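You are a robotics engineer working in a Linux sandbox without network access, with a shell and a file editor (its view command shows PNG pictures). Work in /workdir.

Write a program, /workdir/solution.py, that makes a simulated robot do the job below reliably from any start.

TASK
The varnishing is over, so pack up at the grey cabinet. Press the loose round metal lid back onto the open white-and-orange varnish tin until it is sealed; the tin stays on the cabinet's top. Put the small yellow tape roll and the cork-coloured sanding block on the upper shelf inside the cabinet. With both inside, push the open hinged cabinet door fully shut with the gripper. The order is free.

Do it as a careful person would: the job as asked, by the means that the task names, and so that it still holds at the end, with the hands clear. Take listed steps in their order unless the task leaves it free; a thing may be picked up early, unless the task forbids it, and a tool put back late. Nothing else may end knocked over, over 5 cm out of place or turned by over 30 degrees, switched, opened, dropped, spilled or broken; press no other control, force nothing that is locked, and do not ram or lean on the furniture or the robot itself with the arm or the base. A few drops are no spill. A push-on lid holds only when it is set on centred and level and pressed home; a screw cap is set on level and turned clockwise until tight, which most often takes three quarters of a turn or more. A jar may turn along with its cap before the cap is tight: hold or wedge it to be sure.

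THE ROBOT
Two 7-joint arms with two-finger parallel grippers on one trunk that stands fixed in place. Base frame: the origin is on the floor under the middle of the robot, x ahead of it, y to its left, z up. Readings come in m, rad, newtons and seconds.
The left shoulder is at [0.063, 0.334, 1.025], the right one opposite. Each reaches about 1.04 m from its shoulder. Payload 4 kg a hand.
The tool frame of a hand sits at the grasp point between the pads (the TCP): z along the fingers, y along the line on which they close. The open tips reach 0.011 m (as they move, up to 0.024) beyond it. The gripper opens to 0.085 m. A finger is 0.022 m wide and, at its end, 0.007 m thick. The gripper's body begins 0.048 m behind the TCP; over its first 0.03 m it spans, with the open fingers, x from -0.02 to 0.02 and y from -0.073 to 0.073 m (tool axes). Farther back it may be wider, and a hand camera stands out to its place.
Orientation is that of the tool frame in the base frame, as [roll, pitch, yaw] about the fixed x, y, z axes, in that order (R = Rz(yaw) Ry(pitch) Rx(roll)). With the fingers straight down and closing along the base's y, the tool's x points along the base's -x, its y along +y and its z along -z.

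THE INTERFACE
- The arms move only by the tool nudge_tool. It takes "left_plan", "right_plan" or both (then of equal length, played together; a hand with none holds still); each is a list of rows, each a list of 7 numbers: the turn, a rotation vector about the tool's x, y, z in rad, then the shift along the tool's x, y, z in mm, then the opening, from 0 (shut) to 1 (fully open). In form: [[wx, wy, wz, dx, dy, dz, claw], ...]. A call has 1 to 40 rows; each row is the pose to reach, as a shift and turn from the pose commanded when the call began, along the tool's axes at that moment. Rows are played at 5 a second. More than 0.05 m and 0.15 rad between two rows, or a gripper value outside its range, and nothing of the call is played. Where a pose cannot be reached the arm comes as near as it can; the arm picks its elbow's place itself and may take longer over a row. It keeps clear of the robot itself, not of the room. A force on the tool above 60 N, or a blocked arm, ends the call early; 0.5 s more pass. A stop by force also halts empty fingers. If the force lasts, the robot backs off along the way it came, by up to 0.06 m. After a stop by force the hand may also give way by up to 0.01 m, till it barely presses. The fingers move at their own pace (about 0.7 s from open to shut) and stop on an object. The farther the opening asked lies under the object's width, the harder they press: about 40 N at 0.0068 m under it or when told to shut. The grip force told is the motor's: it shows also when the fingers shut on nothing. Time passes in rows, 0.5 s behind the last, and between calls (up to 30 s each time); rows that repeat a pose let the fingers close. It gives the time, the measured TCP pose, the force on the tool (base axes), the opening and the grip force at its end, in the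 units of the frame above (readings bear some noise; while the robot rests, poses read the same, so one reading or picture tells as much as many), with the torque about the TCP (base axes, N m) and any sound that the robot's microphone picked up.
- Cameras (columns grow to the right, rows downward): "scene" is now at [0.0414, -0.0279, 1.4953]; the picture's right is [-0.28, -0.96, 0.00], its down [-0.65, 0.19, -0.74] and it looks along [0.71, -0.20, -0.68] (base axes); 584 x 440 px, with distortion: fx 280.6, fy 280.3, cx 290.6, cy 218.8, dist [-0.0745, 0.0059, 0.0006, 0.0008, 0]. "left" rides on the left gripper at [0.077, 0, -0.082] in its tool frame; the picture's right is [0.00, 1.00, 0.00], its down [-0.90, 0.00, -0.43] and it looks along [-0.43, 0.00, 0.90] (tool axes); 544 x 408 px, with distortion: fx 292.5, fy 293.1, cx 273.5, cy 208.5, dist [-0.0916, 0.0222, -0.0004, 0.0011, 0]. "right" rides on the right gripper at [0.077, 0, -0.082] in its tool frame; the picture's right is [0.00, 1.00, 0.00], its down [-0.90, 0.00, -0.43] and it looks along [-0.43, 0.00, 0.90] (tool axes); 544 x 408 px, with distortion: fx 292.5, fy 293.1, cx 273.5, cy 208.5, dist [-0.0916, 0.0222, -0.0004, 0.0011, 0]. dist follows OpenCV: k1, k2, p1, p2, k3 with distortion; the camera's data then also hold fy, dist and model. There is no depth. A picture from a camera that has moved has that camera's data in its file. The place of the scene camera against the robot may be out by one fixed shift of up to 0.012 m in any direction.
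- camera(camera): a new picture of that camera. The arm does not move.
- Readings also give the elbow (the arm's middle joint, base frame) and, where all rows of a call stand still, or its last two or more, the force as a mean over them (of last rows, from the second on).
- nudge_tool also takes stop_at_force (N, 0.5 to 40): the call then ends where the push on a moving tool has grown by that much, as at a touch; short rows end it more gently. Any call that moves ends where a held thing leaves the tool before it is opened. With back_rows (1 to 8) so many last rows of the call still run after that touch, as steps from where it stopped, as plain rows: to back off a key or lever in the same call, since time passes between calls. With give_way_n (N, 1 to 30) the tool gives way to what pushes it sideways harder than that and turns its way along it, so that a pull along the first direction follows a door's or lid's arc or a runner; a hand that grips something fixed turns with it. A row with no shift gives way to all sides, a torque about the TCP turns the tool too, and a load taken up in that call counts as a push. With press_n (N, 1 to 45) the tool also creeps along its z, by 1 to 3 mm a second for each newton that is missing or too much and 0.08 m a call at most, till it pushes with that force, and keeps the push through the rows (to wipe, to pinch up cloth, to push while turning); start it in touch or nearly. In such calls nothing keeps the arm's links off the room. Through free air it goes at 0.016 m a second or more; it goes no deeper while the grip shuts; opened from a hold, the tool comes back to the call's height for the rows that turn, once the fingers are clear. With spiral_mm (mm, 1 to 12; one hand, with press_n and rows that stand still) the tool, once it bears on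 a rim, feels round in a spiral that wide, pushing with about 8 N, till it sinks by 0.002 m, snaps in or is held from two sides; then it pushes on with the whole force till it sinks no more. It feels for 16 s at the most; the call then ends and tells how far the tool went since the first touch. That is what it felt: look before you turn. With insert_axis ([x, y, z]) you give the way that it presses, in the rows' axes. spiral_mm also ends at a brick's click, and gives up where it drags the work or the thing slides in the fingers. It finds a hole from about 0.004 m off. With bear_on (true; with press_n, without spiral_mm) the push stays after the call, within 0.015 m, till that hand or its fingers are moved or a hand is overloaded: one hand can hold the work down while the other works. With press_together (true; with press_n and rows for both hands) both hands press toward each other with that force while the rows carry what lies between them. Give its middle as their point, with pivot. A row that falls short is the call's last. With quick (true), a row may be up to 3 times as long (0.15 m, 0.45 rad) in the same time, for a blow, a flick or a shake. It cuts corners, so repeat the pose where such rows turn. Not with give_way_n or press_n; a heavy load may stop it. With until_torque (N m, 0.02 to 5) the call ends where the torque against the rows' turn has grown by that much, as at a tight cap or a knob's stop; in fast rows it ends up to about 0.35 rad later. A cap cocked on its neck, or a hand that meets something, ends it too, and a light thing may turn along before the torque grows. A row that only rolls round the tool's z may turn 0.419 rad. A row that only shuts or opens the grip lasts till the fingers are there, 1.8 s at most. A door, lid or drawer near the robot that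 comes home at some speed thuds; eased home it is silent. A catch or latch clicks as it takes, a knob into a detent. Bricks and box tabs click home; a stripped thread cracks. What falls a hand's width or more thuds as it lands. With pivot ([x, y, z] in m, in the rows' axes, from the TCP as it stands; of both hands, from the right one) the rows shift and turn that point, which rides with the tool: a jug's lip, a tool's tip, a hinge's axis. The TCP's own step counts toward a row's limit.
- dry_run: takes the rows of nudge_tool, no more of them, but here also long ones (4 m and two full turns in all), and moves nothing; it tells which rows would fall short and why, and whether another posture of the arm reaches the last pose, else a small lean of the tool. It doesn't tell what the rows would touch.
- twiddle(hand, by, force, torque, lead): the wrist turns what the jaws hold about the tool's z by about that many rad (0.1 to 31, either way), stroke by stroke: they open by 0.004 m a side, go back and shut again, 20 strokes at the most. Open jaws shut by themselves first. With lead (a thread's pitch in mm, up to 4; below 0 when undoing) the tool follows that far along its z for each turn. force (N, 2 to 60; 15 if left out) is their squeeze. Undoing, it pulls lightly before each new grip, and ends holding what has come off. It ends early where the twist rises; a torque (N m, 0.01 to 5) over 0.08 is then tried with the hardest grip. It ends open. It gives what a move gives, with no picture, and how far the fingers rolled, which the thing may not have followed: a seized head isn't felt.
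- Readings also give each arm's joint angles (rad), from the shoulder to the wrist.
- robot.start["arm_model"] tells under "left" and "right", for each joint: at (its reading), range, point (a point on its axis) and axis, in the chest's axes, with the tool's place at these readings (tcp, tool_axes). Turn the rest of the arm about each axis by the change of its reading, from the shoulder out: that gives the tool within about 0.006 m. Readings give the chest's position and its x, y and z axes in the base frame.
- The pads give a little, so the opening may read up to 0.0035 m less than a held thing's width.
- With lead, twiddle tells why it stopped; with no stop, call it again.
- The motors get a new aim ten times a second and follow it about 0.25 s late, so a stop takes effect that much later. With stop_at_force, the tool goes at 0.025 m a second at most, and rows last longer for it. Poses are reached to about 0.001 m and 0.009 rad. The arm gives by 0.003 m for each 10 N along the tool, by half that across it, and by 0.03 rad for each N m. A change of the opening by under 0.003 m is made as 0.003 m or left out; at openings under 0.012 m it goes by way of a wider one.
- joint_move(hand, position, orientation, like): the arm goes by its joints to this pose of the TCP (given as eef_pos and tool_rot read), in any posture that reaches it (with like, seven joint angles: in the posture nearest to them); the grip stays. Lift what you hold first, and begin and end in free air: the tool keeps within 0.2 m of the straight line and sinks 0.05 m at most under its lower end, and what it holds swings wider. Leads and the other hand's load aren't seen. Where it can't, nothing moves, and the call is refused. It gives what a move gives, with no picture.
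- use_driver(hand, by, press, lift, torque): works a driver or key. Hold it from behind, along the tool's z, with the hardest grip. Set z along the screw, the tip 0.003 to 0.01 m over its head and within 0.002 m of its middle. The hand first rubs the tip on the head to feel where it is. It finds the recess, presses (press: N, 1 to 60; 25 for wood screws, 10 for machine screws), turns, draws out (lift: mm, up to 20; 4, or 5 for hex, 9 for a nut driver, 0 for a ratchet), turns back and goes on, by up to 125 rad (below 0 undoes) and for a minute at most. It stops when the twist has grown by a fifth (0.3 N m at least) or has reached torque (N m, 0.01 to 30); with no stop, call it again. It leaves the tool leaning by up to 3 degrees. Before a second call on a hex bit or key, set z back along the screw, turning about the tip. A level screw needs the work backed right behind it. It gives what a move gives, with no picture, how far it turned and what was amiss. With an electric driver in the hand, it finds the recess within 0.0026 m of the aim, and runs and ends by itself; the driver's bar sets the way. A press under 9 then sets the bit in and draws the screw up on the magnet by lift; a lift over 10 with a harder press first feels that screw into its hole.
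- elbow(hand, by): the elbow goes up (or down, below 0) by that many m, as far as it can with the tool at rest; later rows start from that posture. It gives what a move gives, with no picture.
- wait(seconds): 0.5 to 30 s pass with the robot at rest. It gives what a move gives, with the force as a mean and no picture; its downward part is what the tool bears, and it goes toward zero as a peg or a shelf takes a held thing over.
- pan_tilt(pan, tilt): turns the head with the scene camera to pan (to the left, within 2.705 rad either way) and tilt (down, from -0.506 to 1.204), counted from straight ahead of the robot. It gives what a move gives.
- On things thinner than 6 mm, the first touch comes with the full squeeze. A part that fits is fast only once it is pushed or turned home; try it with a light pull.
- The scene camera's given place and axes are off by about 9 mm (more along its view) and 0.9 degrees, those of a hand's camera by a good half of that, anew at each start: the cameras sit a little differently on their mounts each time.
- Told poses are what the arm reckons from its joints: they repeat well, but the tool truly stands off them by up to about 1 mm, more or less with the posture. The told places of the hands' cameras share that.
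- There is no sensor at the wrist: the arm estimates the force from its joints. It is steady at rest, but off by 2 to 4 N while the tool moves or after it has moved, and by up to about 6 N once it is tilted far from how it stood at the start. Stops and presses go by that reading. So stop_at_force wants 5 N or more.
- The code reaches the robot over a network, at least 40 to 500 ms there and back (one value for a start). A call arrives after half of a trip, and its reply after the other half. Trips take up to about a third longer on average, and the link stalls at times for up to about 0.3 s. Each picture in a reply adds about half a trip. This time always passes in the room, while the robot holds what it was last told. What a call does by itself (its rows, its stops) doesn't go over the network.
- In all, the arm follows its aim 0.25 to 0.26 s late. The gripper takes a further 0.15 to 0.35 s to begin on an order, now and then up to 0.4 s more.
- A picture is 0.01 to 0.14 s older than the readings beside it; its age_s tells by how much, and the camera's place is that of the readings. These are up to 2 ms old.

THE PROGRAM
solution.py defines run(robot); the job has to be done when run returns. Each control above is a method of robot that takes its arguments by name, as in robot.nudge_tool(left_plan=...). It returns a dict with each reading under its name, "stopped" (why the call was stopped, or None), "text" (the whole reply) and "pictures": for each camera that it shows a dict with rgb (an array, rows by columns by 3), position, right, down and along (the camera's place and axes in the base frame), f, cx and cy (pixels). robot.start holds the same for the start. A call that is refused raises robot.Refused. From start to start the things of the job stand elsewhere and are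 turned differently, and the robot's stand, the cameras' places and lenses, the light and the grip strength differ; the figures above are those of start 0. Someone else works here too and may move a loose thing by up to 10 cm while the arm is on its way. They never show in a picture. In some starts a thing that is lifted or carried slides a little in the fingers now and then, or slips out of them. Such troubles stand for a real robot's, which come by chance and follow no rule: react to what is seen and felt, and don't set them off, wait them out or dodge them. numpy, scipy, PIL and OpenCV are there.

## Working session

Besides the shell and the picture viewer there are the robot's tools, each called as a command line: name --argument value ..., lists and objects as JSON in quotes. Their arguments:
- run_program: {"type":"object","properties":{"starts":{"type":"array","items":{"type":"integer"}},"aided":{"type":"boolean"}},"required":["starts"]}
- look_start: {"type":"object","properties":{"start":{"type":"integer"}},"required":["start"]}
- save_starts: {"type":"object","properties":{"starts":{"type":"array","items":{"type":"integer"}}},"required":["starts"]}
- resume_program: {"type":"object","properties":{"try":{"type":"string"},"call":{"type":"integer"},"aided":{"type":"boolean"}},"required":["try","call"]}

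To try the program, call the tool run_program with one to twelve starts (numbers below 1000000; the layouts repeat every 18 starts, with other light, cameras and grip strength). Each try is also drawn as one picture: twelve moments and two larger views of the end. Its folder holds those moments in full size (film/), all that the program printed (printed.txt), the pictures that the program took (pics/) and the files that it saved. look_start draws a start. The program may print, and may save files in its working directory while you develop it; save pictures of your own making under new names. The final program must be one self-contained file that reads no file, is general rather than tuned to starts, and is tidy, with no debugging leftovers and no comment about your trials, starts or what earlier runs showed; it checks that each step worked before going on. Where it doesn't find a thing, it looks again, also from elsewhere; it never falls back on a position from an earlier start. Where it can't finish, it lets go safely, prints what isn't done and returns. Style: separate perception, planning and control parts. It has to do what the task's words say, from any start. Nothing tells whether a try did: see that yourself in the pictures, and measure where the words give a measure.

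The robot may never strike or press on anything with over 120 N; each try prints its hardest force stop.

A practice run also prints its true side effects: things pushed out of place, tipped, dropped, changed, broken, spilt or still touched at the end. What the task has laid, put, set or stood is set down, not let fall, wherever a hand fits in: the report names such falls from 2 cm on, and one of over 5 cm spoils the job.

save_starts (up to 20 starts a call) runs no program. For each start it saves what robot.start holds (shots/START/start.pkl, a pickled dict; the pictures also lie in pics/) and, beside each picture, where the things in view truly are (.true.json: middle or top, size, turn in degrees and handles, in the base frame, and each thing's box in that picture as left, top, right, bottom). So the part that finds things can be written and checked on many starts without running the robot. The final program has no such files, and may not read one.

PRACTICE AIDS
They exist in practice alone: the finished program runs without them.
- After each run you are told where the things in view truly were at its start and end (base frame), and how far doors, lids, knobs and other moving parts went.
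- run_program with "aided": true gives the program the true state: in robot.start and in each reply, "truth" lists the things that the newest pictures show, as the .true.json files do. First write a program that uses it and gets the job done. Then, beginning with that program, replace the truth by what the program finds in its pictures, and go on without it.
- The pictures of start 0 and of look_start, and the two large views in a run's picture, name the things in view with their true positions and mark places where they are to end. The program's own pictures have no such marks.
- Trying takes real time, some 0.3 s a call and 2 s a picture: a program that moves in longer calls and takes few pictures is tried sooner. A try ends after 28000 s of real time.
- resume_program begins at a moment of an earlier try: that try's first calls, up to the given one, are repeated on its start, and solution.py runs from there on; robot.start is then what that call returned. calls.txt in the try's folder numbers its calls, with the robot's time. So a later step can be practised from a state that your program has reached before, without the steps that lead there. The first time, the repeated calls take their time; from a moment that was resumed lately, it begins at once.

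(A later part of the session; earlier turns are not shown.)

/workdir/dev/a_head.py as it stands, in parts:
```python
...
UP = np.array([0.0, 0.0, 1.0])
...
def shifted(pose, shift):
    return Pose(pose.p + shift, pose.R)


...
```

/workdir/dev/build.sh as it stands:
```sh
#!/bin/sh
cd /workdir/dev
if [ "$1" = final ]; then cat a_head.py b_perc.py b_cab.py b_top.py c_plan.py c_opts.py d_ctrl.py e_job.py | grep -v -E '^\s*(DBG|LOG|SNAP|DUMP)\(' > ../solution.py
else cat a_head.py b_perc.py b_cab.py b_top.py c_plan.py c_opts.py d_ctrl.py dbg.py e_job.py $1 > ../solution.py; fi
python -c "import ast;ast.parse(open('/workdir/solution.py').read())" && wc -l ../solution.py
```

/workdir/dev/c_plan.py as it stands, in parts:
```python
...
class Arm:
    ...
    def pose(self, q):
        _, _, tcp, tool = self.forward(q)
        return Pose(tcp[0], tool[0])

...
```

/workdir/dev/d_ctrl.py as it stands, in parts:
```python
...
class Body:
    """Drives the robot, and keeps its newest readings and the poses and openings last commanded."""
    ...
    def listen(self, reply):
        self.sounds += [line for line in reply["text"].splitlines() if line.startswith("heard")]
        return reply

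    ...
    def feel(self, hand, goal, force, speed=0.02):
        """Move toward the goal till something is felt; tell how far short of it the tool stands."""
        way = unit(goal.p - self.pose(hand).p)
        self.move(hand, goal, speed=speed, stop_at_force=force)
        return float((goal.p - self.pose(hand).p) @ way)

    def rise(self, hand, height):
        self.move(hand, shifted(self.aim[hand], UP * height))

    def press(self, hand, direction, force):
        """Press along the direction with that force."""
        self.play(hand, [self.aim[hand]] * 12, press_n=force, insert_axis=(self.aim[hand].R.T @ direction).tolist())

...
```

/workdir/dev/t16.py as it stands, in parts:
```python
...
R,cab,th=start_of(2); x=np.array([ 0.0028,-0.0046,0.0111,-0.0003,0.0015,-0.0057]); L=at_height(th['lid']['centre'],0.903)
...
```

```bash
cd /workdir/runs; grep -n -B6 -A60 '^grasp block left' 023_start65/log.txt | cut -c1-200 | head -120
```

```text
77-plan 264 175 0.18 None [ 1.0672  0.7294 -0.5493  1.0711  0.9038  1.1013 -1.107 ] inf
78-   . r 165.2 swing<reach<face<find [0.3466 0.1596 1.015 ] err [-0.1  0.  -0.5] 0.004 F [-0.7, 0.6, 0.2] w 0.0852 0.0 
79-   . r 166.5 swing<reach<face<find [0.3487 0.1541 1.036 ] err [-0.3 -0.1  0.3] 0.005 F [0.2, 0.4, 0.0] w 0.0852 0.1 
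80-   . r 170.5 swing<reach<face<find [0.3456 0.3236 1.0445] err [-0.2 -0.1 -0.2] 0.004 F [0.0, -0.2, 0.0] w 0.0852 0.0 
81-study block (array([0.4116, 0.3698, 0.9   ]), np.float64(0.97), np.float64(0.002)) tin(0.814 -0.021 -135 s0.84 d12) lid(0.586 0.202 77 s0.93 d2) block(0.412 0.370 154 s0.97 d2)
82-carry block left (np.float64(2.6853132375891553), np.float64(0.6981317007977318)) (array([0.8638, 0.0007, 0.482 ]), np.float64(-0.0007170486146346189)) sway 1.0 route 3
83:grasp block left [153.8571  40.    ] True 0.015 1.0
84-plan 108 171 0.5 None [ 2.7493  0.3398 -2.5268  1.834   0.1935  1.5882 -1.1114] inf
85-NO ROUTE no free route leads there
86-plan 108 171 0.63 None [-0.483  -0.3054  0.4636  1.5131  0.1426  1.9001 -0.0729] inf
87-   . r 190.6 swing<reach<park<work_with [ 0.5475 -0.2833  1.1824] err [-0.5 -0.5  0.3] 0.004 F [0.5, 0.7, -1.6] w 0.0852 0.0 
88-   . r 193.5 swing<reach<park<work_with [ 0.1195 -0.5198  1.22  ] err [-0.5  0.2 -0. ] 0.003 F [-0.2, 0.4, 0.0] w 0.0852 0.0 
89-plan 264 245 0.34 None [ 0.5148 -0.2669 -0.0948  2.2709 -2.4853 -1.0039  1.6101] inf
90-   . l 196.7 swing<reach<face<find [0.3454 0.3242 1.0444] err [ 0.1 -0.4 -0.3] 0.002 F [-0.5, 3.1, 0.9] w 0.0852 0.0 
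91-study block (array([0.4116, 0.3683, 0.9   ]), np.float64(0.99), np.float64(0.0019)) tin(0.814 -0.021 -135 s0.84 d12) lid(0.586 0.202 77 s0.93 d2) block(0.412 0.368 154 s0.99 d2)
92-plan 264 271 0.27 None [-1.3268 -0.2564 -0.3199  2.2522 -0.7608  1.1557  1.7469] inf
93-   . l 203.4 swing<reach<face<find [0.4841 0.4024 1.1337] err [-0.  -0.2 -0.2] 0.001 F [0.6, 3.0, 0.2] w 0.0852 0.0 
94-   . l 206.0 swing<reach<face<find [0.3379 0.4004 1.0444] err [ 0.   0.3 -0.3] 0.003 F [0.6, 0.9, 0.2] w 0.0852 0.1 
95-study block (array([0.4105, 0.3709, 0.9   ]), np.float64(0.98), np.float64(0.0019)) tin(0.814 -0.021 -135 s0.84 d12) lid(0.586 0.202 77 s0.93 d2) block(0.411 0.371 154 s0.98 d2)
96-carry block left (np.float64(2.6831823304676528), np.float64(0.6981317007977318)) (array([0.8638, 0.0007, 0.482 ]), np.float64(-0.0007170486146346189)) sway 1.0 route 3
97:grasp block left [153.735  40.   ] True 0.015 1.0
98-   . l 222.1 swing<begin<fetch<run [0.3938 0.4256 1.0858] err [-0.2 -0.3  0.1] 0.007 F [0.4, 0.1, -0.2] w 0.0852 0.0 
99-   . l 229.1 swing<begin<fetch<run [0.4148 0.3685 0.9881] err [-0.1 -0.2 -0.1] 0.005 F [3.7, 3.0, 1.9] w 0.0852 0.1 
100-study block (array([0.4144, 0.3697, 0.9   ]), np.float64(0.98), np.float64(0.0036)) tin(0.814 -0.021 -135 s0.84 d12) lid(0.586 0.202 77 s0.93 d2) block(0.414 0.370 154 s0.98 d4)
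101-   . l 231.1 go<pick<fetch [0.4186 0.3676 0.9884] err [-0.2  0.1  0.2] 0.005 F [1.5, 3.0, 2.2] w 0.0852 0.0 
102-   . l 234.5 feel<pick<fetch [0.4184 0.3675 0.923 ] err [-0.4  0.  -0.2] 0.003 F [2.1, 2.5, 1.1] w 0.0852 0.0 
103-   . l 236.3 grip<pick<fetch<run [0.4184 0.3674 0.9233] err [-0.4 -0.1  0.1] 0.005 F [2.3, 2.4, 1.3] w 0.0621 44.2 
104-held: gripped (array([-0.0015,  0.0005,  0.    ]), np.float64(0.9752310536044362))
105-   . l 238.3 go<fetch<run [0.4189 0.3678 0.9886] err [0.1 0.3 0.4] 0.007 F [2.9, 0.4, -0.3] w 0.0621 44.5 
106-held: sunk 0.0 0.95 0.95
107-   . l 240.9 swing<fetch<run<pursue [0.5373 0.132  1.0492] err [ 0.5 -0.4 -0.2] 0.006 F [1.3, 3.3, -0.9] w 0.0621 44.4 
108-held: sunk 0.002 0.83 0.81
109-   . l 245.5 swing<fetch<run<pursue [ 0.6049 -0.0701  0.9555] err [-0.1  0.   0.2] 0.005 F [0.7, 1.9, -1.4] w 0.0621 44.1 
110-held: sunk 0.002 0.77 0.77
111-   . l 249.0 swing<fetch<run<pursue [0.5833 0.0012 0.5698] err [ 0.1  0.3 -0.4] 0.001 F [1.6, 0.5, 1.1] w 0.0621 44.8 
112-   . l 252.0 go<put_on_shelf<fetch [ 0.8579 -0.      0.5498] err [-1.  -0.7 -0.4] 0.001 F [-0.5, 1.4, -1.0] w 0.0621 44.1 
113-   . l 255.3 feel<set_down<put_on_shelf [0.8583 0.0001 0.5053] err [-0.6 -0.6  2.1] 0.002 F [1.6, 1.1, 0.6] w 0.0621 44.4 stopped in row 12 (left hand): force; 
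114-   . l 257.9 grip<set_down<put_on_shelf<f [0.8596 0.0013 0.5054] err [1.3 1.2 0.1] 0.002 F [1.0, -0.3, -0.2] w 0.0852 0.1 
115-   . l 259.3 set_down<put_on_shelf<fetch [0.8588 0.0009 0.5506] err [-0.1  0.2  0.4] 0.002 F [-0.7, 2.4, -0.8] w 0.0852 0.0 
116-   . l 262.3 put_on_shelf<fetch<run [0.5832 0.0019 0.5702] err [ 0.  1. -0.] 0.001 F [0.3, 1.3, -0.9] w 0.0852 0.1 
117-shelf block None
118-plan 146 221 1.08 None [-2.1556 -1.3567 -2.4022  1.5846  0.4118 -0.3531 -1.3171] inf
119-   . l 264.6 swing<reach<face<seen_on_she [ 0.6522 -0.0127  0.6296] err [-0.   0.1  0.5] 0.003 F [-0.4, 1.9, -0.8] w 0.0852 0.0 
120-   . l 266.1 swing<reach<face<seen_on_she [0.6888 0.0244 0.6593] err [0.2 0.3 0.5] 0.008 F [1.4, 1.0, -0.4] w 0.0852 0.1 
121-shelf block (array([ 0.1151, -0.2617,  0.482 ]), array([ 0.0013, -0.0011,  0.    ]), np.float64(0.9664209664209664))
122-===== the door shut right 0
123-plan 108 168 0.5 None [-1.6352 -0.2831 -0.2366  1.8416 -0.0656  1.5756  0.36  ] inf
124-   . l 275.3 swing<reach<park<work_with [ 0.5397 -0.1405  0.8737] err [-0.1  0.   0.4] 0.005 F [0.6, 1.2, 0.2] w 0.0852 0.2 
125-   . l 279.4 swing<reach<park<work_with [0.5266 0.3978 1.0909] err [-0.1 -0.1  0.3] 0.002 F [0.6, 0.8, -0.5] w 0.0852 0.0 
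126-   . l 281.0 swing<reach<park<work_with [0.4638 0.4454 1.118 ] err [0.2 0.3 0.5] 0.005 F [0.2, 0.9, -1.0] w 0.0852 0.0 
127-   . l 284.4 swing<reach<park<work_with [0.12   0.5197 1.1201] err [ 0.  -0.3  0.1] 0.004 F [2.1, -0.1, -0.6] w 0.0852 0.0 
128-plan 264 326 0.15 None [-0.1166  0.1027 -0.4937  2.038   0.1963  0.231  -0.1674] inf
129-   . r 289.2 swing<reach<face<face_door [ 0.5362 -0.3108  1.0803] err [-0.7  0.2 -0.3] 0.003 F [0.8, -0.7, -0.2] w 0.0852 0.0 
130-   . r 291.0 swing<reach<face<face_door [ 0.5466 -0.1519  1.0583] err [-0.1  0.5 -0.5] 0.001 F [1.6, -0.1, -0.6] w 0.0852 0.0 
131-door 100.0
132-plan 264 264 0.24 None [-0.1927  0.6171 -0.0951  1.4208  0.0025  0.6725  0.1247] inf
133-   . r 296.1 swing<reach<reach_with_eithe [ 0.7093 -0.4     0.9478] err [ 0.2 -0.1  0.4] 0.002 F [0.3, 1.0, 0.0] w 0.0852 0.0 
134-   . r 298.1 grip<swing_round<run<pursue [ 0.7093 -0.4002  0.9479] err [ 0.2 -0.3  0.5] 0.002 F [0.2, 1.0, -0.2] w 0.0 36.0 
135-   . r 301.7 feel<swing_round<run [ 0.7091 -0.4005  0.8776] err [ 0.  -0.6  0.2] 0.002 F [0.3, 0.8, -0.9] w 0.0 36.3 
136-   . r 310.3 swing_round<run<pursue [ 0.5583 -0.1032  0.8779] err [ 0.5 -0.   0.5] 0.002 F [0.4, 0.0, 0.0] w 0.0 36.1 
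137-   . r 311.5 rise<swing_round<run [ 0.5575 -0.1032  0.9477] err [-0.3 -0.   0.3] 0.002 F [-0.5, 1.8, 0.2] w 0.0 36.1 
138-   . r 313.8 grip<swing_round<run<pursue [ 0.5576 -0.103   0.9472] err [-0.2  0.2 -0.2] 0.002 F [-0.3, 1.7, 0.0] w 0.0852 0.0 
139-plan 264 330 0.15 None [ 0.6193  0.0725  0.3016  2.0599 -0.1962  0.2312  0.2052] inf
140-   . r 316.9 swing<reach<face<face_door [ 0.5472 -0.1523  1.0588] err [ 0.5  0.1 -0. ] 0.003 F [1.4, 1.1, -0.2] w 0.0852 0.0 
141-door 34.0
142-plan 112 214 0.58 None [-0.3856  0.8251 -0.4554  2.2184  0.7539 -0.6185  0.1686] inf
143-   . r 321.4 swing<reach<reach_with_eithe [ 0.5756 -0.1685  0.8426] err [-0.4  0.2 -0.2] 0.003 F [-0.1, 0.4, -0.4] w 0.0852 0.1 
144-   . r 323.4 grip<push_home<run<pursue [ 0.5758 -0.1686  0.8426] err [-0.2  0.1 -0.2] 0.003 F [0.0, 0.4, -0.4] w 0.0 36.1 
145-   . r 328.0 push_home<run<pursue [ 0.6169 -0.0115  0.8427] err [-0.5 -0.2 -0.1] 0.003 F [0.6, 0.4, 0.3] w 0.0 35.7 heard: click
146-   . r 331.3 feel<push_home<run [0.6453 0.0226 0.8431] err [-3.6 -5.1  0.3] 0.004 F [0.1, -1.3, 1.2] w 0.0 36.2 stopped in row 13 (right hand): force; 
147-door gap -0.001838343712701133 True
148-   . r 332.7 push_home<run<pursue [ 0.5876 -0.0328  0.8427] err [-0.3  0.4 -0.1] 0.002 F [0.8, -0.8, 1.0] w 0.0 36.3 
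149-   . r 334.9 grip<push_home<run<pursue [ 0.5878 -0.0326  0.8427] err [-0.1  0.6 -0.1] 0.001 F [0.7, -0.7, 1.0] w 0.0849 0.0 
150-plan 264 332 0.15 None [-0.024   0.0954 -0.3918  2.0406  0.1323  0.2288 -0.1076] inf
151-   . r 338.4 swing<reach<face<face_door [ 0.5468 -0.1528  1.0592] err [ 0.1 -0.4  0.4] 0.007 F [-0.1, 1.0, 0.4] w 0.0849 0.0 
152-door None
153-===== the lid pressed onto the tin right 0
154-plan 264 415 0.34 None [ 0.1659  0.4983 -0.3625  1.3136  0.3383  0.5854 -0.2281] inf
155-   . r 341.6 swing<reach<face<find [ 0.7229 -0.0584  1.112 ] err [0.6 0.4 0. ] 0.008 F [0.4, 0.5, 0.1] w 0.0849 0.0 
156-study tin (array([ 0.8175, -0.0223,  0.9   ]), np.float64(0.95), np.float64(0.0021)) tin(0.817 -0.022 61 s0.95 d2) lid(0.586 0.202 77 s0.93 d2)
157-plan 264 322 0.18 None [ 0.5289  0.5378 -0.413   1.4609  0.4025  0.5932 -0.2927] inf
```

```bash
cd /workdir/runs; grep -n -E 'calibration|^cabinet|study (tin|lid)|before|lid on tin' 023_start60/log.txt | cut -c1-200; grep -E 'press<' 023_start60/log.txt; tail -12 023_start60/calls.txt | cut -c1-300; echo; for d in 01[5-9]* 02*; do echo "$d $(grep -E '(press|feel|rise)<press<' $d/log.txt | sed -E 's/.*(feel|press|rise)<press<.* F (\[[^]]*\]) w [0-9.]+ [0-9.]+/\1 \2/; s/stopped in row [0-9]+ \((left|right) hand\)://; s/; the commanded.*//' | tr '\n' ' ' | cut -c1-230)"; done
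```

```text
1:cabinet [ 0.6539 -0.0027  0.    ] [-0.1002 99.478 ] 0.23421748
12:calibration 5 [-0.0048 -0.0008  0.0011  0.0016 -0.0032 -0.0002] 0.5878774453922802
15:cabinet [ 0.6453 -0.0013  0.    ] [-0.0109 99.8877] 0.5885687
74:calibration 5 [ 0.0003  0.0004 -0.0078 -0.0005 -0.      0.0008] 0.17425290850002284
149:study tin (array([ 0.7779, -0.0115,  0.9   ]), np.float64(0.95), np.float64(0.0021)) tin(0.778 -0.011 -137 s0.95 d2) lid(0.709 0.129 -135 s0.92 d2)
152:study lid (array([0.7072, 0.1269, 0.9   ]), np.float64(0.99), np.float64(0.0019)) tin(0.778 -0.011 -137 s0.95 d2) lid(0.707 0.127 104 s0.99 d2)
156:before push (array([0.0009, 0.0022, 0.    ]), np.float64(0.9434724091520862))
167:study lid (array([0.6683, 0.1262, 0.9   ]), np.float64(0.96), np.float64(0.0019)) tin(0.778 -0.011 -137 s0.95 d2) lid(0.668 0.126 150 s0.96 d2)
171:before pinch (array([-0.0007,  0.0007,  0.    ]), np.float64(0.9381443298969072))
180:before set-on (array([-0.0018,  0.001 ,  0.    ]), np.float64(0.8322173357009888), np.float64(0.003754193415264853))
190:lid on tin [ 0.7581 -0.0054  1.017 ] [-0.0198  0.0061  0.117 ] 0.9880749574105622
202:lid on tin [ 0.7761 -0.0131  1.017 ] [-0.0017 -0.0016  0.117 ] 0.9484902309058615
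   . r 402.9 centre<centre_and_press<run [0.6642 0.0238 1.0239] err [-0.   0.3  0. ] 0.002 F [-0.3, -1.7, 1.3] w 0.0601 0.2 
   . r 416.0 grip<press<centre_and_press< [ 0.7511 -0.0244  1.1108] err [-0.4 -0.2 -0.2] 0.003 F [0.0, 0.0, 1.6] w 0.0 16.2 
   . r 417.4 go<press<centre_and_press [ 0.7702 -0.0164  1.0576] err [ 0.5 -0.4 -0.4] 0.003 F [-0.7, -0.1, 0.5] w 0.0 16.8 
   . r 419.8 feel<press<centre_and_press [ 0.7697 -0.0155  1.0456] err [-0.   0.5  7.6] 0.003 F [-0.4, -0.2, 2.1] w 0.0 12.6 stopped in row 9 (right hand): force; 
   . r 422.8 press<press<centre_and_press [ 0.7691 -0.0159  1.045 ] err [-0.6 -0.4 -0.6] 0.033 F [-6.0, -2.5, 25.7] w 0.0 13.6 
   . r 425.9 press<press<centre_and_press [ 0.769  -0.016   1.0448] err [-0.1 -0.1 -0.2] 0.012 F [-9.1, -3.5, 35.5] w 0.0 13.0 
   . r 429.4 press<press<centre_and_press [ 0.7692 -0.016   1.0454] err [ 0.1 -0.1  0.4] 0.023 F [-0.9, -0.9, 3.7] w 0.0 13.0 stopped in row 12 (right hand): the arm was blocked; the commanded pose is now the measured one
   . r 431.0 rise<press<centre_and_press [ 0.771  -0.0162  1.1281] err [ 1.8 -0.2 -2.3] 0.002 F [-0.8, -0.3, 0.8] w 0.0 17.0 heard: snap
   . r 433.1 grip<press<centre_and_press< [ 0.7705 -0.016   1.1283] err [-0.5  0.2  0.2] 0.0 F [-1.0, -0.1, 1.4] w 0.085 0.0 
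155 413.9 s joint_move
156 416.0 s nudge_tool
157 417.4 s nudge_tool
158 419.8 s nudge_tool
159 422.8 s nudge_tool
160 425.9 s nudge_tool
161 429.4 s nudge_tool
162 431.0 s nudge_tool
163 433.1 s nudge_tool
164 452.6 s joint_move
165 456.6 s joint_move
166 459.0 s joint_move

015_start36 feel [-0.1, 0.4, 2.1]  force;  press [-4.2, -2.4, 25.2] heard: snap rise [1.2, 0.5, 0.9]  
015_start37 feel [-1.5, 1.8, -0.1]  force;  press [-9.9, -0.7, 26.5] heard: snap rise [-1.4, 0.9, -0.9]  
015_start38 feel [-1.3, 0.2, -0.5]  force;  press [-6.6, -2.2, 25.7] heard: snap rise [-0.9, 0.2, -0.4]  
015_start39 feel [1.7, 1.1, 2.3]  force;  press [-4.1, 0.4, 25.9] heard: snap rise [1.6, 1.5, 0.3]  
015_start40 feel [-0.3, 0.0, 2.0]  force;  press [-4.0, -2.9, 25.3] heard: snap rise [0.4, 0.4, 0.2]  
015_start41 feel [-1.9, 2.9, 4.0]  force;  press [-4.1, 5.2, 25.7] heard: snap rise [-3.0, 2.4, 2.5]  
015_start42 feel [-2.1, -1.4, 0.0]  force;  press [-3.8, -5.5, 25.6] heard: snap rise [0.6, -2.0, -0.5]  
015_start43 feel [-0.9, -1.1, 0.1] heard: snap |  force;  press [-5.5, -5.6, 25.0]  rise [0.1, -1.2, -0.8]  
015_start44 feel [1.8, -1.2, 2.2]  force;  press [-4.7, -5.8, 25.7] heard: snap rise [2.2, -1.1, 0.7]  
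015_start45 feel [1.1, -1.7, 1.1]  force;  press [-6.8, -5.8, 26.2] heard: snap rise [0.4, -1.6, -1.2]  
015_start46 feel [-2.8, 0.0, 3.1]  force;  press [-8.6, -1.5, 26.0] heard: snap rise [-1.5, 0.6, 1.2]  
015_start47 feel [-0.3, -2.3, 1.1] heard: snap |  force;  press [-8.3, -4.8, 25.5]  rise [-1.3, -2.6, 1.2]  
016_start47 
017_start47 
018_start47 
019_start43 
020_start43 
021_start38 feel [-0.5, -0.1, 0.4]  force;  press [-5.1, -4.5, 25.9] heard: snap rise [-2.4, -0.8, -2.0]  
021_start42 feel [1.2, -1.5, 0.2]  force;  press [-5.6, -5.2, 25.9] heard: snap rise [-0.1, -2.1, 0.4]  
021_start43 feel [-2.1, -0.5, -0.8]  force;  press [-6.3, -5.9, 26.1] heard: snap rise [2.0, -1.1, -1.5]  
021_start47 feel [-0.2, -3.0, 1.2]  force;  press [-6.6, -6.4, 25.8] heard: snap rise [0.5, -1.7, 0.8]  
021_start48 feel [0.9, -0.3, 1.8] heard: snap |  force;  press [-3.4, -4.0, 26.2]  rise [0.5, -1.3, -0.6]  
021_start49 feel [-0.7, -0.2, 1.8]  force;  press [-7.1, 2.9, 26.1] heard: snap rise [0.6, -0.5, 0.4]  
021_start50 feel [0.0, -0.8, 1.6]  force;  press [-5.7, -5.1, 25.8] heard: snap rise [-0.9, -1.4, -1.1]  
021_start51 feel [0.9, -0.2, 1.2]  force;  press [-5.0, -3.1, 25.3] heard: snap rise [-0.3, -1.2, 0.7]  
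021_start52 feel [0.3, 0.3, 1.3]  force;  press [-8.0, -1.7, 26.1] heard: snap rise [1.4, -2.0, 1.7]  
021_start53 feel [0.2, -0.3, 2.8]  force;  press [-3.2, -4.0, 26.5] heard: snap rise [0.4, -0.3, 1.0]  
022_start38 feel [-0.5, 2.9, 1.3]  force;  press [-6.6, 7.6, 26.4] heard: snap rise [-0.3, 2.1, -0.4]  
022_start39 feel [1.3, -1.4, 1.0]  force;  press [-3.4, 0.4, 27.0] heard: snap rise [2.5, 1.2, 0.7]  
022_start41 feel [-3.5, 1.9, 5.6]  force;  press [-5.9, 3.5, 25.8] heard: snap rise [-2.4, 0.3, 1.8]  
022_start43 feel [-2.9, 1.3, 1.6] heard: snap |  force;  press [-6.2, 3.0, 25.7]  rise [-0.1, 0.3, -0.4]  
022_start46 feel [-1.3, -1.1, 1.3]  force;  press [-7.1, -2.9, 25.6] heard: snap rise [-0.9, 0.5, 1.3]  
022_start47 feel [-0.9, -2.5, -0.8]  force;  press [-7.5, -4.2, 26.6] heard: snap rise [-0.8, -2.3, -0.3]  
022_start50 feel [0.3, -0.9, 2.1]  force;  press [-3.1, -5.7, 25.6] heard: snap rise [0.1, -1.5, -2.2]  
022_start51 feel [-0.2, -1.6, 3.6]  force;  press [-5.6, -2.7, 25.5] heard: snap rise [0.1, -0.5, 0.3]  
022_start52 feel [0.7, -0.2, 0.0]  force;  press [-7.2, 4.2, 26.0] heard: snap rise [-0.1, 0.4, -0.7]  
022_start53 feel [0.9, -0.6, 3.7]  force;  press [-4.5, -6.8, 25.8] heard: snap rise [0.1, -0.6, 1.3]  
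023_start54 feel [-0.1, -2.1, 1.4]  force;  press [-4.9, -3.2, 26.1]  press [-4.1, -3.4, 35.5] heard: snap rise [-1.2, -0.1, -0.9]  
023_start55 feel [-0.9, 1.9, -0.6]  force;  press [-8.4, -1.4, 26.4] heard: snap rise [-0.9, 0.5, -1.5]  
023_start56 feel [0.7, 0.4, 0.9] heard: snap |  force;  press [-2.6, -3.6, 25.9]  rise [0.3, 1.7, -0.7]  
023_start57 feel [-0.3, 0.7, 4.5] heard: snap |  force;  press [-7.0, 1.7, 26.3]  rise [-1.4, 1.2, 0.2]  
023_start58 feel [-2.4, 0.5, 0.6] heard: snap |  force;  press [-3.8, 1.7, 25.1]  rise [-1.2, -0.6, 0.3]  
023_start59 feel [0.4, -1.8, -0.2]  force;  press [-8.4, -5.8, 26.0] heard: snap rise [-1.0, -0.5, -0.1]  
023_start60 feel [-0.4, -0.2, 2.1]  force;  press [-6.0, -2.5, 25.7]  press [-9.1, -3.5, 35.5]  press [-0.9, -0.9, 3.7]  the arm was blocked rise [-0.8, -0.3, 0.8] heard: snap 
023_start61 feel [-2.2, 0.0, 0.8]  force;  press [-6.9, 2.6, 26.7] heard: snap rise [0.2, 1.0, -1.8]  
023_start62 feel [2.6, 0.6, -0.2]  force;  press [1.0, 0.6, 1.6] heard: snap |  the arm was blocked rise [2.1, 2.0, -4.1]  
023_start63 feel [0.0, 0.3, 3.7]  force;  press [-7.4, -3.0, 25.4] heard: snap rise [0.0, 0.0, 2.3]  
023_start64 feel [0.6, 2.0, 2.2]  force;  press [-4.9, -0.3, 25.8] heard: snap rise [0.6, 1.9, 1.1]  
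023_start65 feel [1.1, -1.3, 0.8]  force;  press [-6.2, -2.5, 25.3] heard: snap rise [0.4, 0.1, -0.6]  grep: 016_start47/log.txt: No such file or directory
grep: 017_start47/log.txt: No such file or directory
grep: 018_start47/log.txt: No such file or directory
grep: 019_start43/log.txt: No such file or directory
grep: 020_start43/log.txt: No such file or directory
```

```bash
cd /workdir/dev; cat > x1.py <<'EOF'

def run(robot):
    b=Body(robot); h='right'; b.claw[h]=0.0
    def show(tag):
        r=robot.camera(camera='right')
        print(tag,[ (t['name'],t.get('centre'),{k:v for k,v in t.items() if k not in('name','centre','box','size')}) for t in r.get('truth',[]) if t['name'] in('lid','wood varnish tin')], b.pose(h).p, b.pose(h).R[:,2], b.readings[h+'_contact_force'], b.sounds)
        print('   ',[l for l in b.readings['text'].splitlines() if not l.startswith(('left_','right_','chest','head','clock','truth'))])
    show('start')
    b.feel(h,shifted(b.aim[h],-UP*0.02),5,speed=0.012); show('feel')
    for f in (26,35,43):
        b.press(h,-UP,f); show(f)
    robot.wait(seconds=1); show('wait')
    b.rise(h,0.08); show('rise')
EOF
./build.sh x1.py
```

```text
2089 ../solution.py
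```

resume_program --try "023_start60" --call 157 --aided true

```text
start 60: the program ran to its end; ended at 436 s after 13 calls; force stops 0; side effects: none; picture: runs/024_start60/film.png
truly, at the start (base frame, m): wood varnish tin middle [0.781, -0.01, 0.958], turned -7.0 degrees; insulating tape middle [0.803, 0.153, 0.909], turned 176.0 degrees; top grey cabinet shelf top [0.885, 0.0, 0.482], turned -90.0 degrees; sanding block middle [0.768, 0.325, 0.915], turned 34.0 degrees; right grey cabinet door middle [0.475, -0.371, 0.47], turned to 100.0 degrees (shut 0.0, open 105.0)
truly, at the end (base frame, m): wood varnish tin middle [0.783, -0.01, 0.958], turned -7.0 degrees; insulating tape middle [0.799, -0.26, 0.491], turned 150.0 degrees; sanding block middle [0.762, -0.143, 0.497], turned -15.0 degrees; right grey cabinet door middle [0.657, -0.175, 0.47], turned to -0.0 degrees (shut 0.0, open 105.0); lid middle [0.78, -0.011, 1.019], turned -104.0 degrees; ear defenders middle [0.96, -0.131, 0.941], turned -10.0 degrees; dustpan middle [0.97, 0.249, 0.932], turned -90.0 degrees
truly, parts that move: right grey cabinet door turns from 0 (shut) to 105 (open) degrees: 100 at the start, -0 to 100 on the way, -0 at the end; left grey cabinet door turns from 0 (shut) to 105 (open) degrees: 0 at the start, 0 to 0 on the way, 0 at the end
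_top_z': [1.017, 1.02]})] [ 0.7696 -0.016   1.0458] [ 0.5885  0.2639 -0.7642] [-1.6, -1.1, 1.1] ['heard: snap']
    ["right joints allow a turn about the tool's z of: [0.524, -6.109]", 'heard: snap', "stopped in row 9 (right hand): the force on the tool changed by as much as was asked; the commanded pose now lies on the row's line, as far along as the tool got"]
26 [('wood varnish tin', [0.781, -0.01, 0.958], {'yaw': -7.0, 'tilt': 0, 'foot_top_z': [0.9, 1.017]}), ('lid', [0.779, -0.012, 1.019], {'yaw': -104.0, 'tilt': 0, 'foot_top_z': [1.017, 1.02]})] [ 0.769  -0.0164  1.0448] [ 0.6116  0.2785 -0.7405] [-8.0, -3.6, 25.8] ['heard: snap']
    ["right joints allow a turn about the tool's z of: [0.524, -6.109]"]
35 [('wood varnish tin', [0.781, -0.01, 0.958], {'yaw': -7.0, 'tilt': 0, 'foot_top_z': [0.9, 1.017]}), ('lid', [0.779, -0.012, 1.019], {'yaw': -104.0, 'tilt': 0, 'foot_top_z': [1.017, 1.02]})] [ 0.7688 -0.0165  1.0453] [ 0.6202  0.2846 -0.731 ] [-2.7, -1.6, 2.7] ['heard: snap']
    ["right joints allow a turn about the tool's z of: [0.524, -6.109]", 'stops so far: 1', 'stopped in row 12 (right hand): the arm was blocked; the commanded pose is now the measured one']
43 [('wood varnish tin', [0.783, -0.01, 0.958], {'yaw': -7.0, 'tilt': 0, 'foot_top_z': [0.9, 1.017]}), ('lid', [0.78, -0.011, 1.019], {'yaw': -104.0, 'tilt': 0, 'foot_top_z': [1.017, 1.02]})] [ 0.7697 -0.0163  1.0449] [ 0.6552  0.3056 -0.6909] [-2.7, -1.6, 2.8] ['heard: snap']
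    ["right joints allow a turn about the tool's z of: [0.698, -6.109]", 'stops so far: 2', 'stopped in row 12 (right hand): the arm was blocked; the commanded pose is now the measured one']
wait [('wood varnish tin', [0.783, -0.01, 0.958], {'yaw': -7.0, 'tilt': 0, 'foot_top_z': [0.9, 1.017]}), ('lid', [0.78, -0.011, 1.019], {'yaw': -104.0, 'tilt': 0, 'foot_top_z': [1.017, 1.02]})] [ 0.7697 -0.0163  1.0449] [ 0.6552  0.3056 -0.6909] [-2.7, -1.6, 2.8] ['heard: snap']
    ["right joints allow a turn about the tool's z of: [0.698, -6.109]", 'stops so far: 2', 'stopped in row 12 (right hand): the arm was blocked; the commanded pose is now the measured one']
rise [('wood varnish tin', [0.783, -0.01, 0.958], {'yaw': -7.0, 'tilt': 0, 'foot_top_z': [0.9, 1.017]}), ('lid', [0.78, -0.011, 1.019], {'yaw': -104.0, 'tilt': 0, 'foot_top_z': [1.017, 1.02]})] [ 0.7709 -0.0161  1.1233] [ 0.6548  0.3032 -0.6924] [-1.0, 0.3, -0.3] ['heard: snap']
    ["right joints allow a turn about the tool's z of: [0.524, -6.109]", 'stops so far: 2']
```

View /workdir/runs/023_start60/film.png

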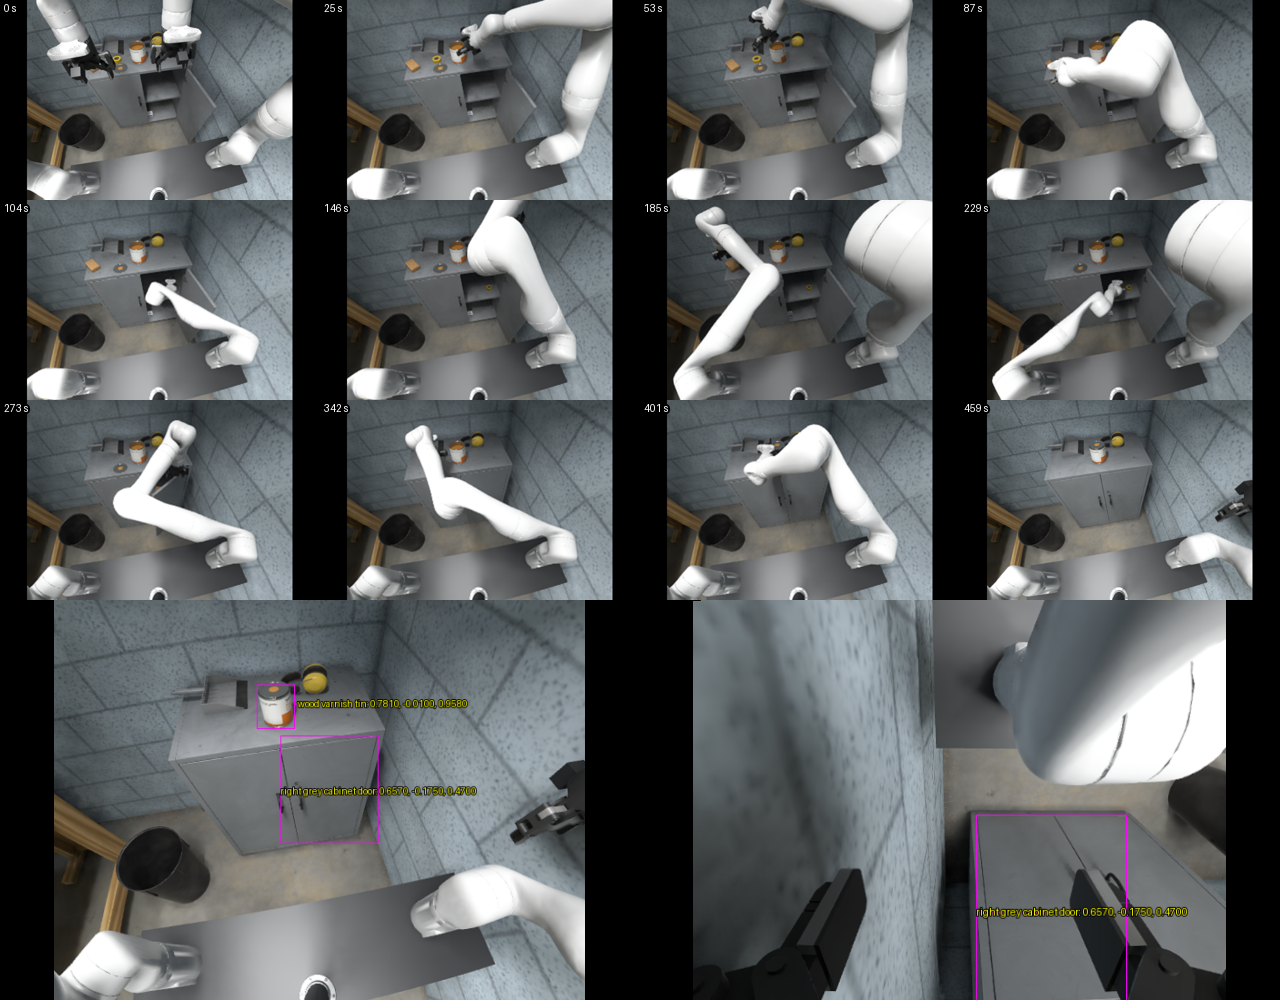

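```bash
cd /workdir/dev; cat > x1.py <<'EOF'

def run(robot):
    b=Body(robot); h='right'; b.claw[h]=0.0
    def show(tag):
        r=robot.camera(camera='right'); b.listen(r)
        print(tag,[ (t['name'][:3],t.get('centre'),t.get('tilt'),t.get('foot_top_z')) for t in r.get('truth',[]) if t['name'] in('lid','wood varnish tin')], b.pose(h).p, b.readings[h+'_contact_force'], b.sounds)
        print('   ',[l[:90] for l in b.readings['text'].splitlines() if not l.startswith(('left_','right_','chest','head','clock','truth','right joints'))])
    show('start')
    b.readings=b.listen(robot.wait(seconds=2)); show('wait')
    b.rise(h,0.085); show('rise')
EOF
./build.sh x1.py
```

```text
2086 ../solution.py
```

resume_program --try "023_start60" --call 161 --aided true

```text
start 60: the program ran to its end; ended at 436 s after 5 calls; force stops 0; side effects: none; picture: runs/025_start60/film.png
truly, at the start (base frame, m): wood varnish tin middle [0.781, -0.01, 0.958], turned -7.0 degrees; insulating tape middle [0.803, 0.153, 0.909], turned 176.0 degrees; top grey cabinet shelf top [0.885, 0.0, 0.482], turned -90.0 degrees; sanding block middle [0.768, 0.325, 0.915], turned 34.0 degrees; right grey cabinet door middle [0.475, -0.371, 0.47], turned to 100.0 degrees (shut 0.0, open 105.0)
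truly, at the end (base frame, m): wood varnish tin middle [0.784, -0.009, 0.958], turned -7.0 degrees; right grey cabinet door middle [0.657, -0.175, 0.47], turned to -0.0 degrees (shut 0.0, open 105.0); lid middle [0.782, -0.011, 1.019], turned -104.0 degrees; ear defenders middle [0.96, -0.131, 0.941], turned -10.0 degrees; dustpan middle [0.97, 0.249, 0.932], turned -90.0 degrees
truly, parts that move: right grey cabinet door turns from 0 (shut) to 105 (open) degrees: 100 at the start, -0 to 100 on the way, -0 at the end
start [('woo', [0.784, -0.009, 0.958], 0, [0.9, 1.017]), ('lid', [0.782, -0.011, 1.019], 0, [1.017, 1.02])] [ 0.7714 -0.0152  1.0446] [-4.1, -0.3, 3.2] []
    ['stops so far: 2', 'stopped in row 12 (right hand): the arm was blocked; the commanded pose is now the measure']
wait [('woo', [0.784, -0.009, 0.958], 0, [0.9, 1.017]), ('lid', [0.782, -0.011, 1.019], 0, [1.017, 1.02])] [ 0.7718 -0.0151  1.0445] [-4.2, -0.3, 3.7] []
    ['stops so far: 2']
rise [('woo', [0.784, -0.009, 0.958], 0, [0.9, 1.017]), ('lid', [0.782, -0.011, 1.019], 0, [1.017, 1.02])] [ 0.7721 -0.0159  1.1277] [-0.7, 0.0, 0.6] []
    ['stops so far: 2']
```

```bash
cd /workdir; ls runs | head -40 | tr '\n' ' '; grep -l -i snap runs/00*/printed.txt runs/01[0-4]*/printed.txt 2>/dev/null; for f in dev/e[1-7].py; do echo "--- $f"; head -50 $f | cut -c1-200; done | head -150
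```

```text
003_start2 004_start2 005_start2 006_start2 007_start2 008_start2 009_start2 010_start0 010_start10 010_start13 010_start15 010_start17 010_start3 010_start6 010_start7 011_start2 012_start2 012_start3 013_start0 013_start3 013_start7 013_start8 014_start3 015_start36 015_start37 015_start38 015_start39 015_start40 015_start41 015_start42 015_start43 015_start44 015_start45 015_start46 015_start47 016_start47 017_start47 018_start47 019_start43 020_start43 runs/009_start2/printed.txt
runs/012_start3/printed.txt
--- dev/e1.py
def run(robot):
    b=Bot(robot)
    print(robot.start.keys())
    lid=np.array([0.44,0.211,0.9035]); tin=np.array([0.653,0.077,1.017])
    for pan,tilt in[(-0.7,0.6),(0.0,0.0),(0.9,0.6),(0,1.2)]:
        r=robot.pan_tilt(pan=pan,tilt=tilt); print(list(r['pictures'].keys())); b.pic('scene')
    print(r['text'])
    R=aim(np.radians(0),np.radians(65))
    r=b.jm('left',lid+[0,0,0.2],R); print(r['text'])
    r=b.go('left',[(lid+[0,0,0.05],R)]); print(r['text'],list(r['pictures'].keys())); b.pic('left')
    R=aim(np.radians(20),np.radians(10))
    b.go('left',[(lid+[-0.07,-0.03,0.1],R),(lid+[-0.07,-0.03,0.0]+np.array([-0.02,-0.02,0]),R)]); b.pic('left')
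    R=aim(np.radians(-20),np.radians(65))
    b.go('left',[(lid+[-0.07,-0.03,0.2],R),(tin+[0,0,0.05],R)]); b.pic('left')
    R=aim(np.radians(-20),np.radians(0))
    b.go('left',[(tin+[-0.1,0.035,0.05],R),(tin+[-0.1,0.035,-0.03],R)]); b.pic('left')
    b.pic('scene')
--- dev/e2.py
import time
def run(robot):
    b=Bot(robot); A=Arm(robot.start['arm_model']['right'],np.array(robot.start['chest position']))
    h='right'; Q=lambda: np.array(b.last['right_joint angles'])
    b.go('left',[(np.array([0.3,0.5,1.25]),b.cmd['left'][1])])
    def jm(p,R,ez):
        t=time.time(); qs=A.postures(p,R); el=A.forward(qs)[0][:,3]
        cost=np.abs(qs-Q()).max(1)+10*np.abs(el[:,2]-ez)+10*(np.minimum(qs-A.low,A.high-qs).min(1)<0.2)
        q=qs[cost.argmin()]; print('ik',len(qs),time.time()-t,'want',q,'dq',q-Q(),'elbow',el[cost.argmin()]); t0=b.last['clock']
        r=b.jm(h,p,R,q); print('   took',r['clock']-t0,'elbow',r['right_elbow'],'fk err',A.forward(Q())[2]-p, r['text'].split('\n')[0][:200])
    def go(p,R,**kw):
        q=Q()
        for pp,RR in b.rows(h,[(p,R)],1,0.02,0.05): q,ok=A.converge(q,pp,RR,3)
        t0=b.last['clock']; n=len(b.rows(h,[(p,R)],1))
        r=b.go(h,[(p,R)],**kw); print('   pred',q[0],A.forward(q)[0][0,3],'got',r['right_elbow'],'rows',n,'took',r['clock']-t0)
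        print('   ',[l for l in r['text'].split('\n') if not l.startswith(('left','right_','chest','head','clock'))])
    a=np.radians
    jm(np.array([0.5,0.0,1.15]),aim(a(30),a(60)),1.42)
    go(np.array([0.5,0.1,1.05]),aim(a(30),a(60)))
    jm(np.array([0.5,0.1,1.05]),aim(a(30),a(60)),1.25)
    go(np.array([0.5,0.1,1.06]),aim(a(30),a(60)))
    go(np.array([0.5,0.1,1.06]),aim(a(30),a(60)),hold=10)
    go(np.array([0.42,0.0,1.06]),aim(a(45),a(50)))
    go(np.array([0.44,-0.06,0.65]),aim(a(45),a(50)))
    b.pic('right')
    go(np.array([0.6,0.08,0.56]),aim(a(45),a(50)))
    b.pic('right'); b.pic('scene')
    go(np.array([0.44,-0.06,0.65]),aim(a(45),a(35)))
    b.pic('right')
    jm(np.array([0.42,-0.04,0.75]),aim(a(45),a(35)),1.2)
    r=robot.dry_run(right_plan=[[0,0,0,0,0,100,1],[0,0,0,0,0,600,1]]); print(r)
    r=b.go(h,[b.cmd[h]],claw=0.0); print(r['text'])
--- dev/e3.py
def run(robot):
    cab=Cabinet(*(np.array([0.705,-0.142,0])+0.349*level(A(135)))[:2],A(45),A(100))
    lid=np.array([0.44,0.211,0.9]); tin=np.array([0.653,0.077,0.9])
    th=[drum('tin',tin,0.053,0.9,1.017),drum('tape',(0.57,0.219),0.031,0.9,0.92),Solid('block',np.array([0.398,0.34,0.915]),BLOCK_SIZE/2,A(-43)),Solid('back',cab.place([0.33,0,0.94]),np.array([0.11,0.
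    x=X(robot,cab,th); b=x.b; h='right'
    x.goto('left',[Option(0,[Pose(np.array([0.2,0.5,1.2]),hand_axes(A(d),A(90)))]) for d in range(0,360,30)])
    w=0.04
    b.grip(h,w)
    R=hand_axes(cab.yaw,A(70))
    back=np.sqrt(LID_RADIUS**2-(w/2)**2)
    p0=lid+cab.inward*(back+0.008)+UP*0.001; p1=lid+cab.inward*(back-0.035)+UP*0.001
    pl=x.goto(h,[Option(0,[tip_pose(p0+UP*0.06,R,w),tip_pose(p0,R,w),tip_pose(p1,R,w)])],touch=('top','tape'))
    b.move(h,tip_pose(p0+UP*0.012,R,w))
    b.move(h,tip_pose(p0-UP*0.01,R,w),speed=0.01,stop_at_force=5)
    print('touch z',b.pose(h).p[2]-pl.poses[1].p[2]+0.001)
    b.move(h,pl.poses[1]); b.move(h,pl.poses[2],speed=0.03)
    b.move(h,shifted(b.aim[h],UP*0.06+cab.inward*0.01))
    t=x.truth('right'); lid=np.array(t['lid']['centre']); print('lid local',cab.local(lid))
    depth=0.016
    opts=[]
    for d in (-20,-10,0,10,20):
      for roll in(90,-90):
        H=cab.yaw+A(d); R=hand_axes(H,0,A(roll))
        g=Pose(at_height(lid,0.9025)-level(H)*(LID_RADIUS-depth+tip_reach(0)),R)
        opts.append(Option(abs(d)/40,[shifted(g,-level(H)*0.05),g,shifted(g,UP*0.15)],(d,roll)))
    pl=x.goto(h,opts,touch=('top','left half'))
    b.move(h,pl.poses[1],speed=0.05)
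    b.grip(h,0); x.truth('scene')
    b.move(h,shifted(pl.poses[1],UP*0.03),speed=0.05); x.truth('scene')
    b.move(h,pl.poses[2]); x.truth('scene')
    load=[(0,0,0.06,0.01),(0.04,0,0.06,0.012),(-0.04,0,0.06,0.012),(0,0,0.1,0.012)]
    opts=[]
    for d in range(-60,61,15):
        H=cab.yaw+A(d); R=hand_axes(H,0,A(pl.note[1]))
        g=Pose(at_height(tin,RIM_Z+0.002)-level(H)*(TIN_RADIUS+0.003+tip_reach(0)),R)
        opts.append(Option(0,[shifted(g,UP*0.035),g,shifted(g,-level(H)*0.04)],H))
    pl=x.goto(h,opts,touch=('tin',),load=load,opening=0.03); H=pl.note
    x.truth('scene'); b.picture(h)
    b.move(h,shifted(pl.poses[1],UP*0.001),speed=0.03); x.truth('scene'); b.picture(h)
    b.grip(h,0.03); x.truth('scene'); b.picture(h)
    b.move(h,pl.poses[2],speed=0.05); x.truth('scene'); b.picture(h)
    w=0.06; b.grip(h,w)
    R=hand_axes(H,A(15))
    touch=np.sqrt(TIN_RADIUS**2-(w/2)**2)
    tipc=lambda d: Pose(at_height(tin,RIM_Z+0.002)-level(H)*d-R[:,2]*tip_reach(w),R)
    pl=x.goto(h,[Option(0,[tipc(touch+0.05),tipc(touch)])],touch=('tin',))
    x.truth(h)
    for d in (0.012,0.006,0.003,0.001,0.0,-0.001,-0.002):
        b.move(h,tipc(touch+d),speed=0.02); print('d',d); x.truth(h)
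    b.move(h,tipc(touch+0.03),speed=0.05); x.truth(h)
--- dev/e4.py
def run(robot):
    cab=Cabinet(*(np.array([0.705,-0.142,0])+0.349*level(A(135)))[:2],A(45),A(100))
    tin=np.array([0.653,0.077,0.9])
    th=[drum('tin',tin,0.053,0.9,1.021),Solid('back',cab.place([0.33,0,0.94]),np.array([0.11,0.36,0.045]),cab.yaw)]
    x=X(robot,cab,th); b=x.b; h='right'
    b.move(h,shifted(b.aim[h],UP*0.05)); b.grip(h,0)
    pt=at_height(tin,RIM_Z+0.0035)
    opts=[Option((90-p)/30,[tip_pose(pt+UP*0.04,hand_axes(A(35),A(p))),tip_pose(pt-UP*0.0,hand_axes(A(35),A(p)))],p) for p in (50,60,70,80)]
    pl=x.goto(h,opts,touch=('tin',)); b.picture(h)
    b.move(h,shifted(pl.poses[1],UP*0.001),speed=0.05)
    down=(pl.poses[1].R.T@-UP).tolist()
    for f in (15,25,35,45):
        b.play(h,[b.aim[h]]*12,press_n=f,insert_axis=down); print('press',f,[k for k in b.readings if 'sound' in k])
    x.truth(h)
    b.move(h,shifted(b.aim[h],UP*0.06),speed=0.05); x.truth(h)
    b.grip(h,0.06); b.picture(h)
--- dev/e5.py
def run(robot):
    cab,th=from_truth(robot)
    x=X(robot,cab,solids_of(cab,th)); b=x.b; h='right'; data={}
    def snap(n,cam='right'): data[n]=(b.picture(cam),b.truth); pickle.dump(data,open('data.pkl','wb'))
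    x.goto('left',[Option(0,[Pose(np.array([0.12,0.52,1.22]),hand_axes(A(d),A(90)))]) for d in range(0,360,30)])
    snap('scene0','scene'); cab,th=from_truth(robot,b.truth)
    lid=np.array(th['lid']['centre'])
    def look(t,dist,pitch):
        H=heading_of(np.array(t)-b.arms[h].shoulder)
        return x.goto(h,[Option(abs(d)/30+abs(p-pitch)/10,[pointing(t,H+A(d),A(p),dist)],(d,p)) for d in(-30,-15,0,15,30) for p in range(20,81,10)])
    H=heading_of(lid-b.arms[h].shoulder)
    pl=x.goto(h,[Option(abs(d)/30+abs(p-55)/10,[pointing(lid,H+A(d),A(p),0.24),pointing(lid,H+A(d),A(p),0.12),pointing(lid,H+A(d),A(p),0.12,A(90)),pointing(lid,H+A(d),A(p),0.12,A(-80)),pointing(lid,H+
    snap('cal0')
    for k in (1,2,3,4): b.move(h,pl.poses[k]); snap('cal%d'%k)
    for n,k,d in(('tape','insulating tape',0.17),('block','sanding block',0.17),('tin','wood varnish tin',0.12)):
        t=np.array(th[k]['centre']); t[2]=th[k]['foot_top_z'][1]
        look(t,d,55); snap(n)
    look(cab.place([0,-0.2,0.85]),0.3,30); snap('front')
    look(cab.place([0.08,-0.17,0.5]),0.22,40); snap('shelf')
    look(cab.place([-0.15,-0.36,0.87]),0.2,60); snap('door')
--- dev/e6.py

def run(robot):
    b=Body(robot); h='right'; q0=b.posture(h); print('q0',q0, b.pose(h).p)
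    def tr(q):
        try:
            b.swing(h,q); return True
        except NoWay: return False
    for g in ([-0.2532,0.8053,0.11,2.3638,0.3263,-0.3776,-0.1167],[-0.69,0.9632,-0.211,2.2364,0.9815,-0.3625,-0.4242]):
        g=np.array(g)
```

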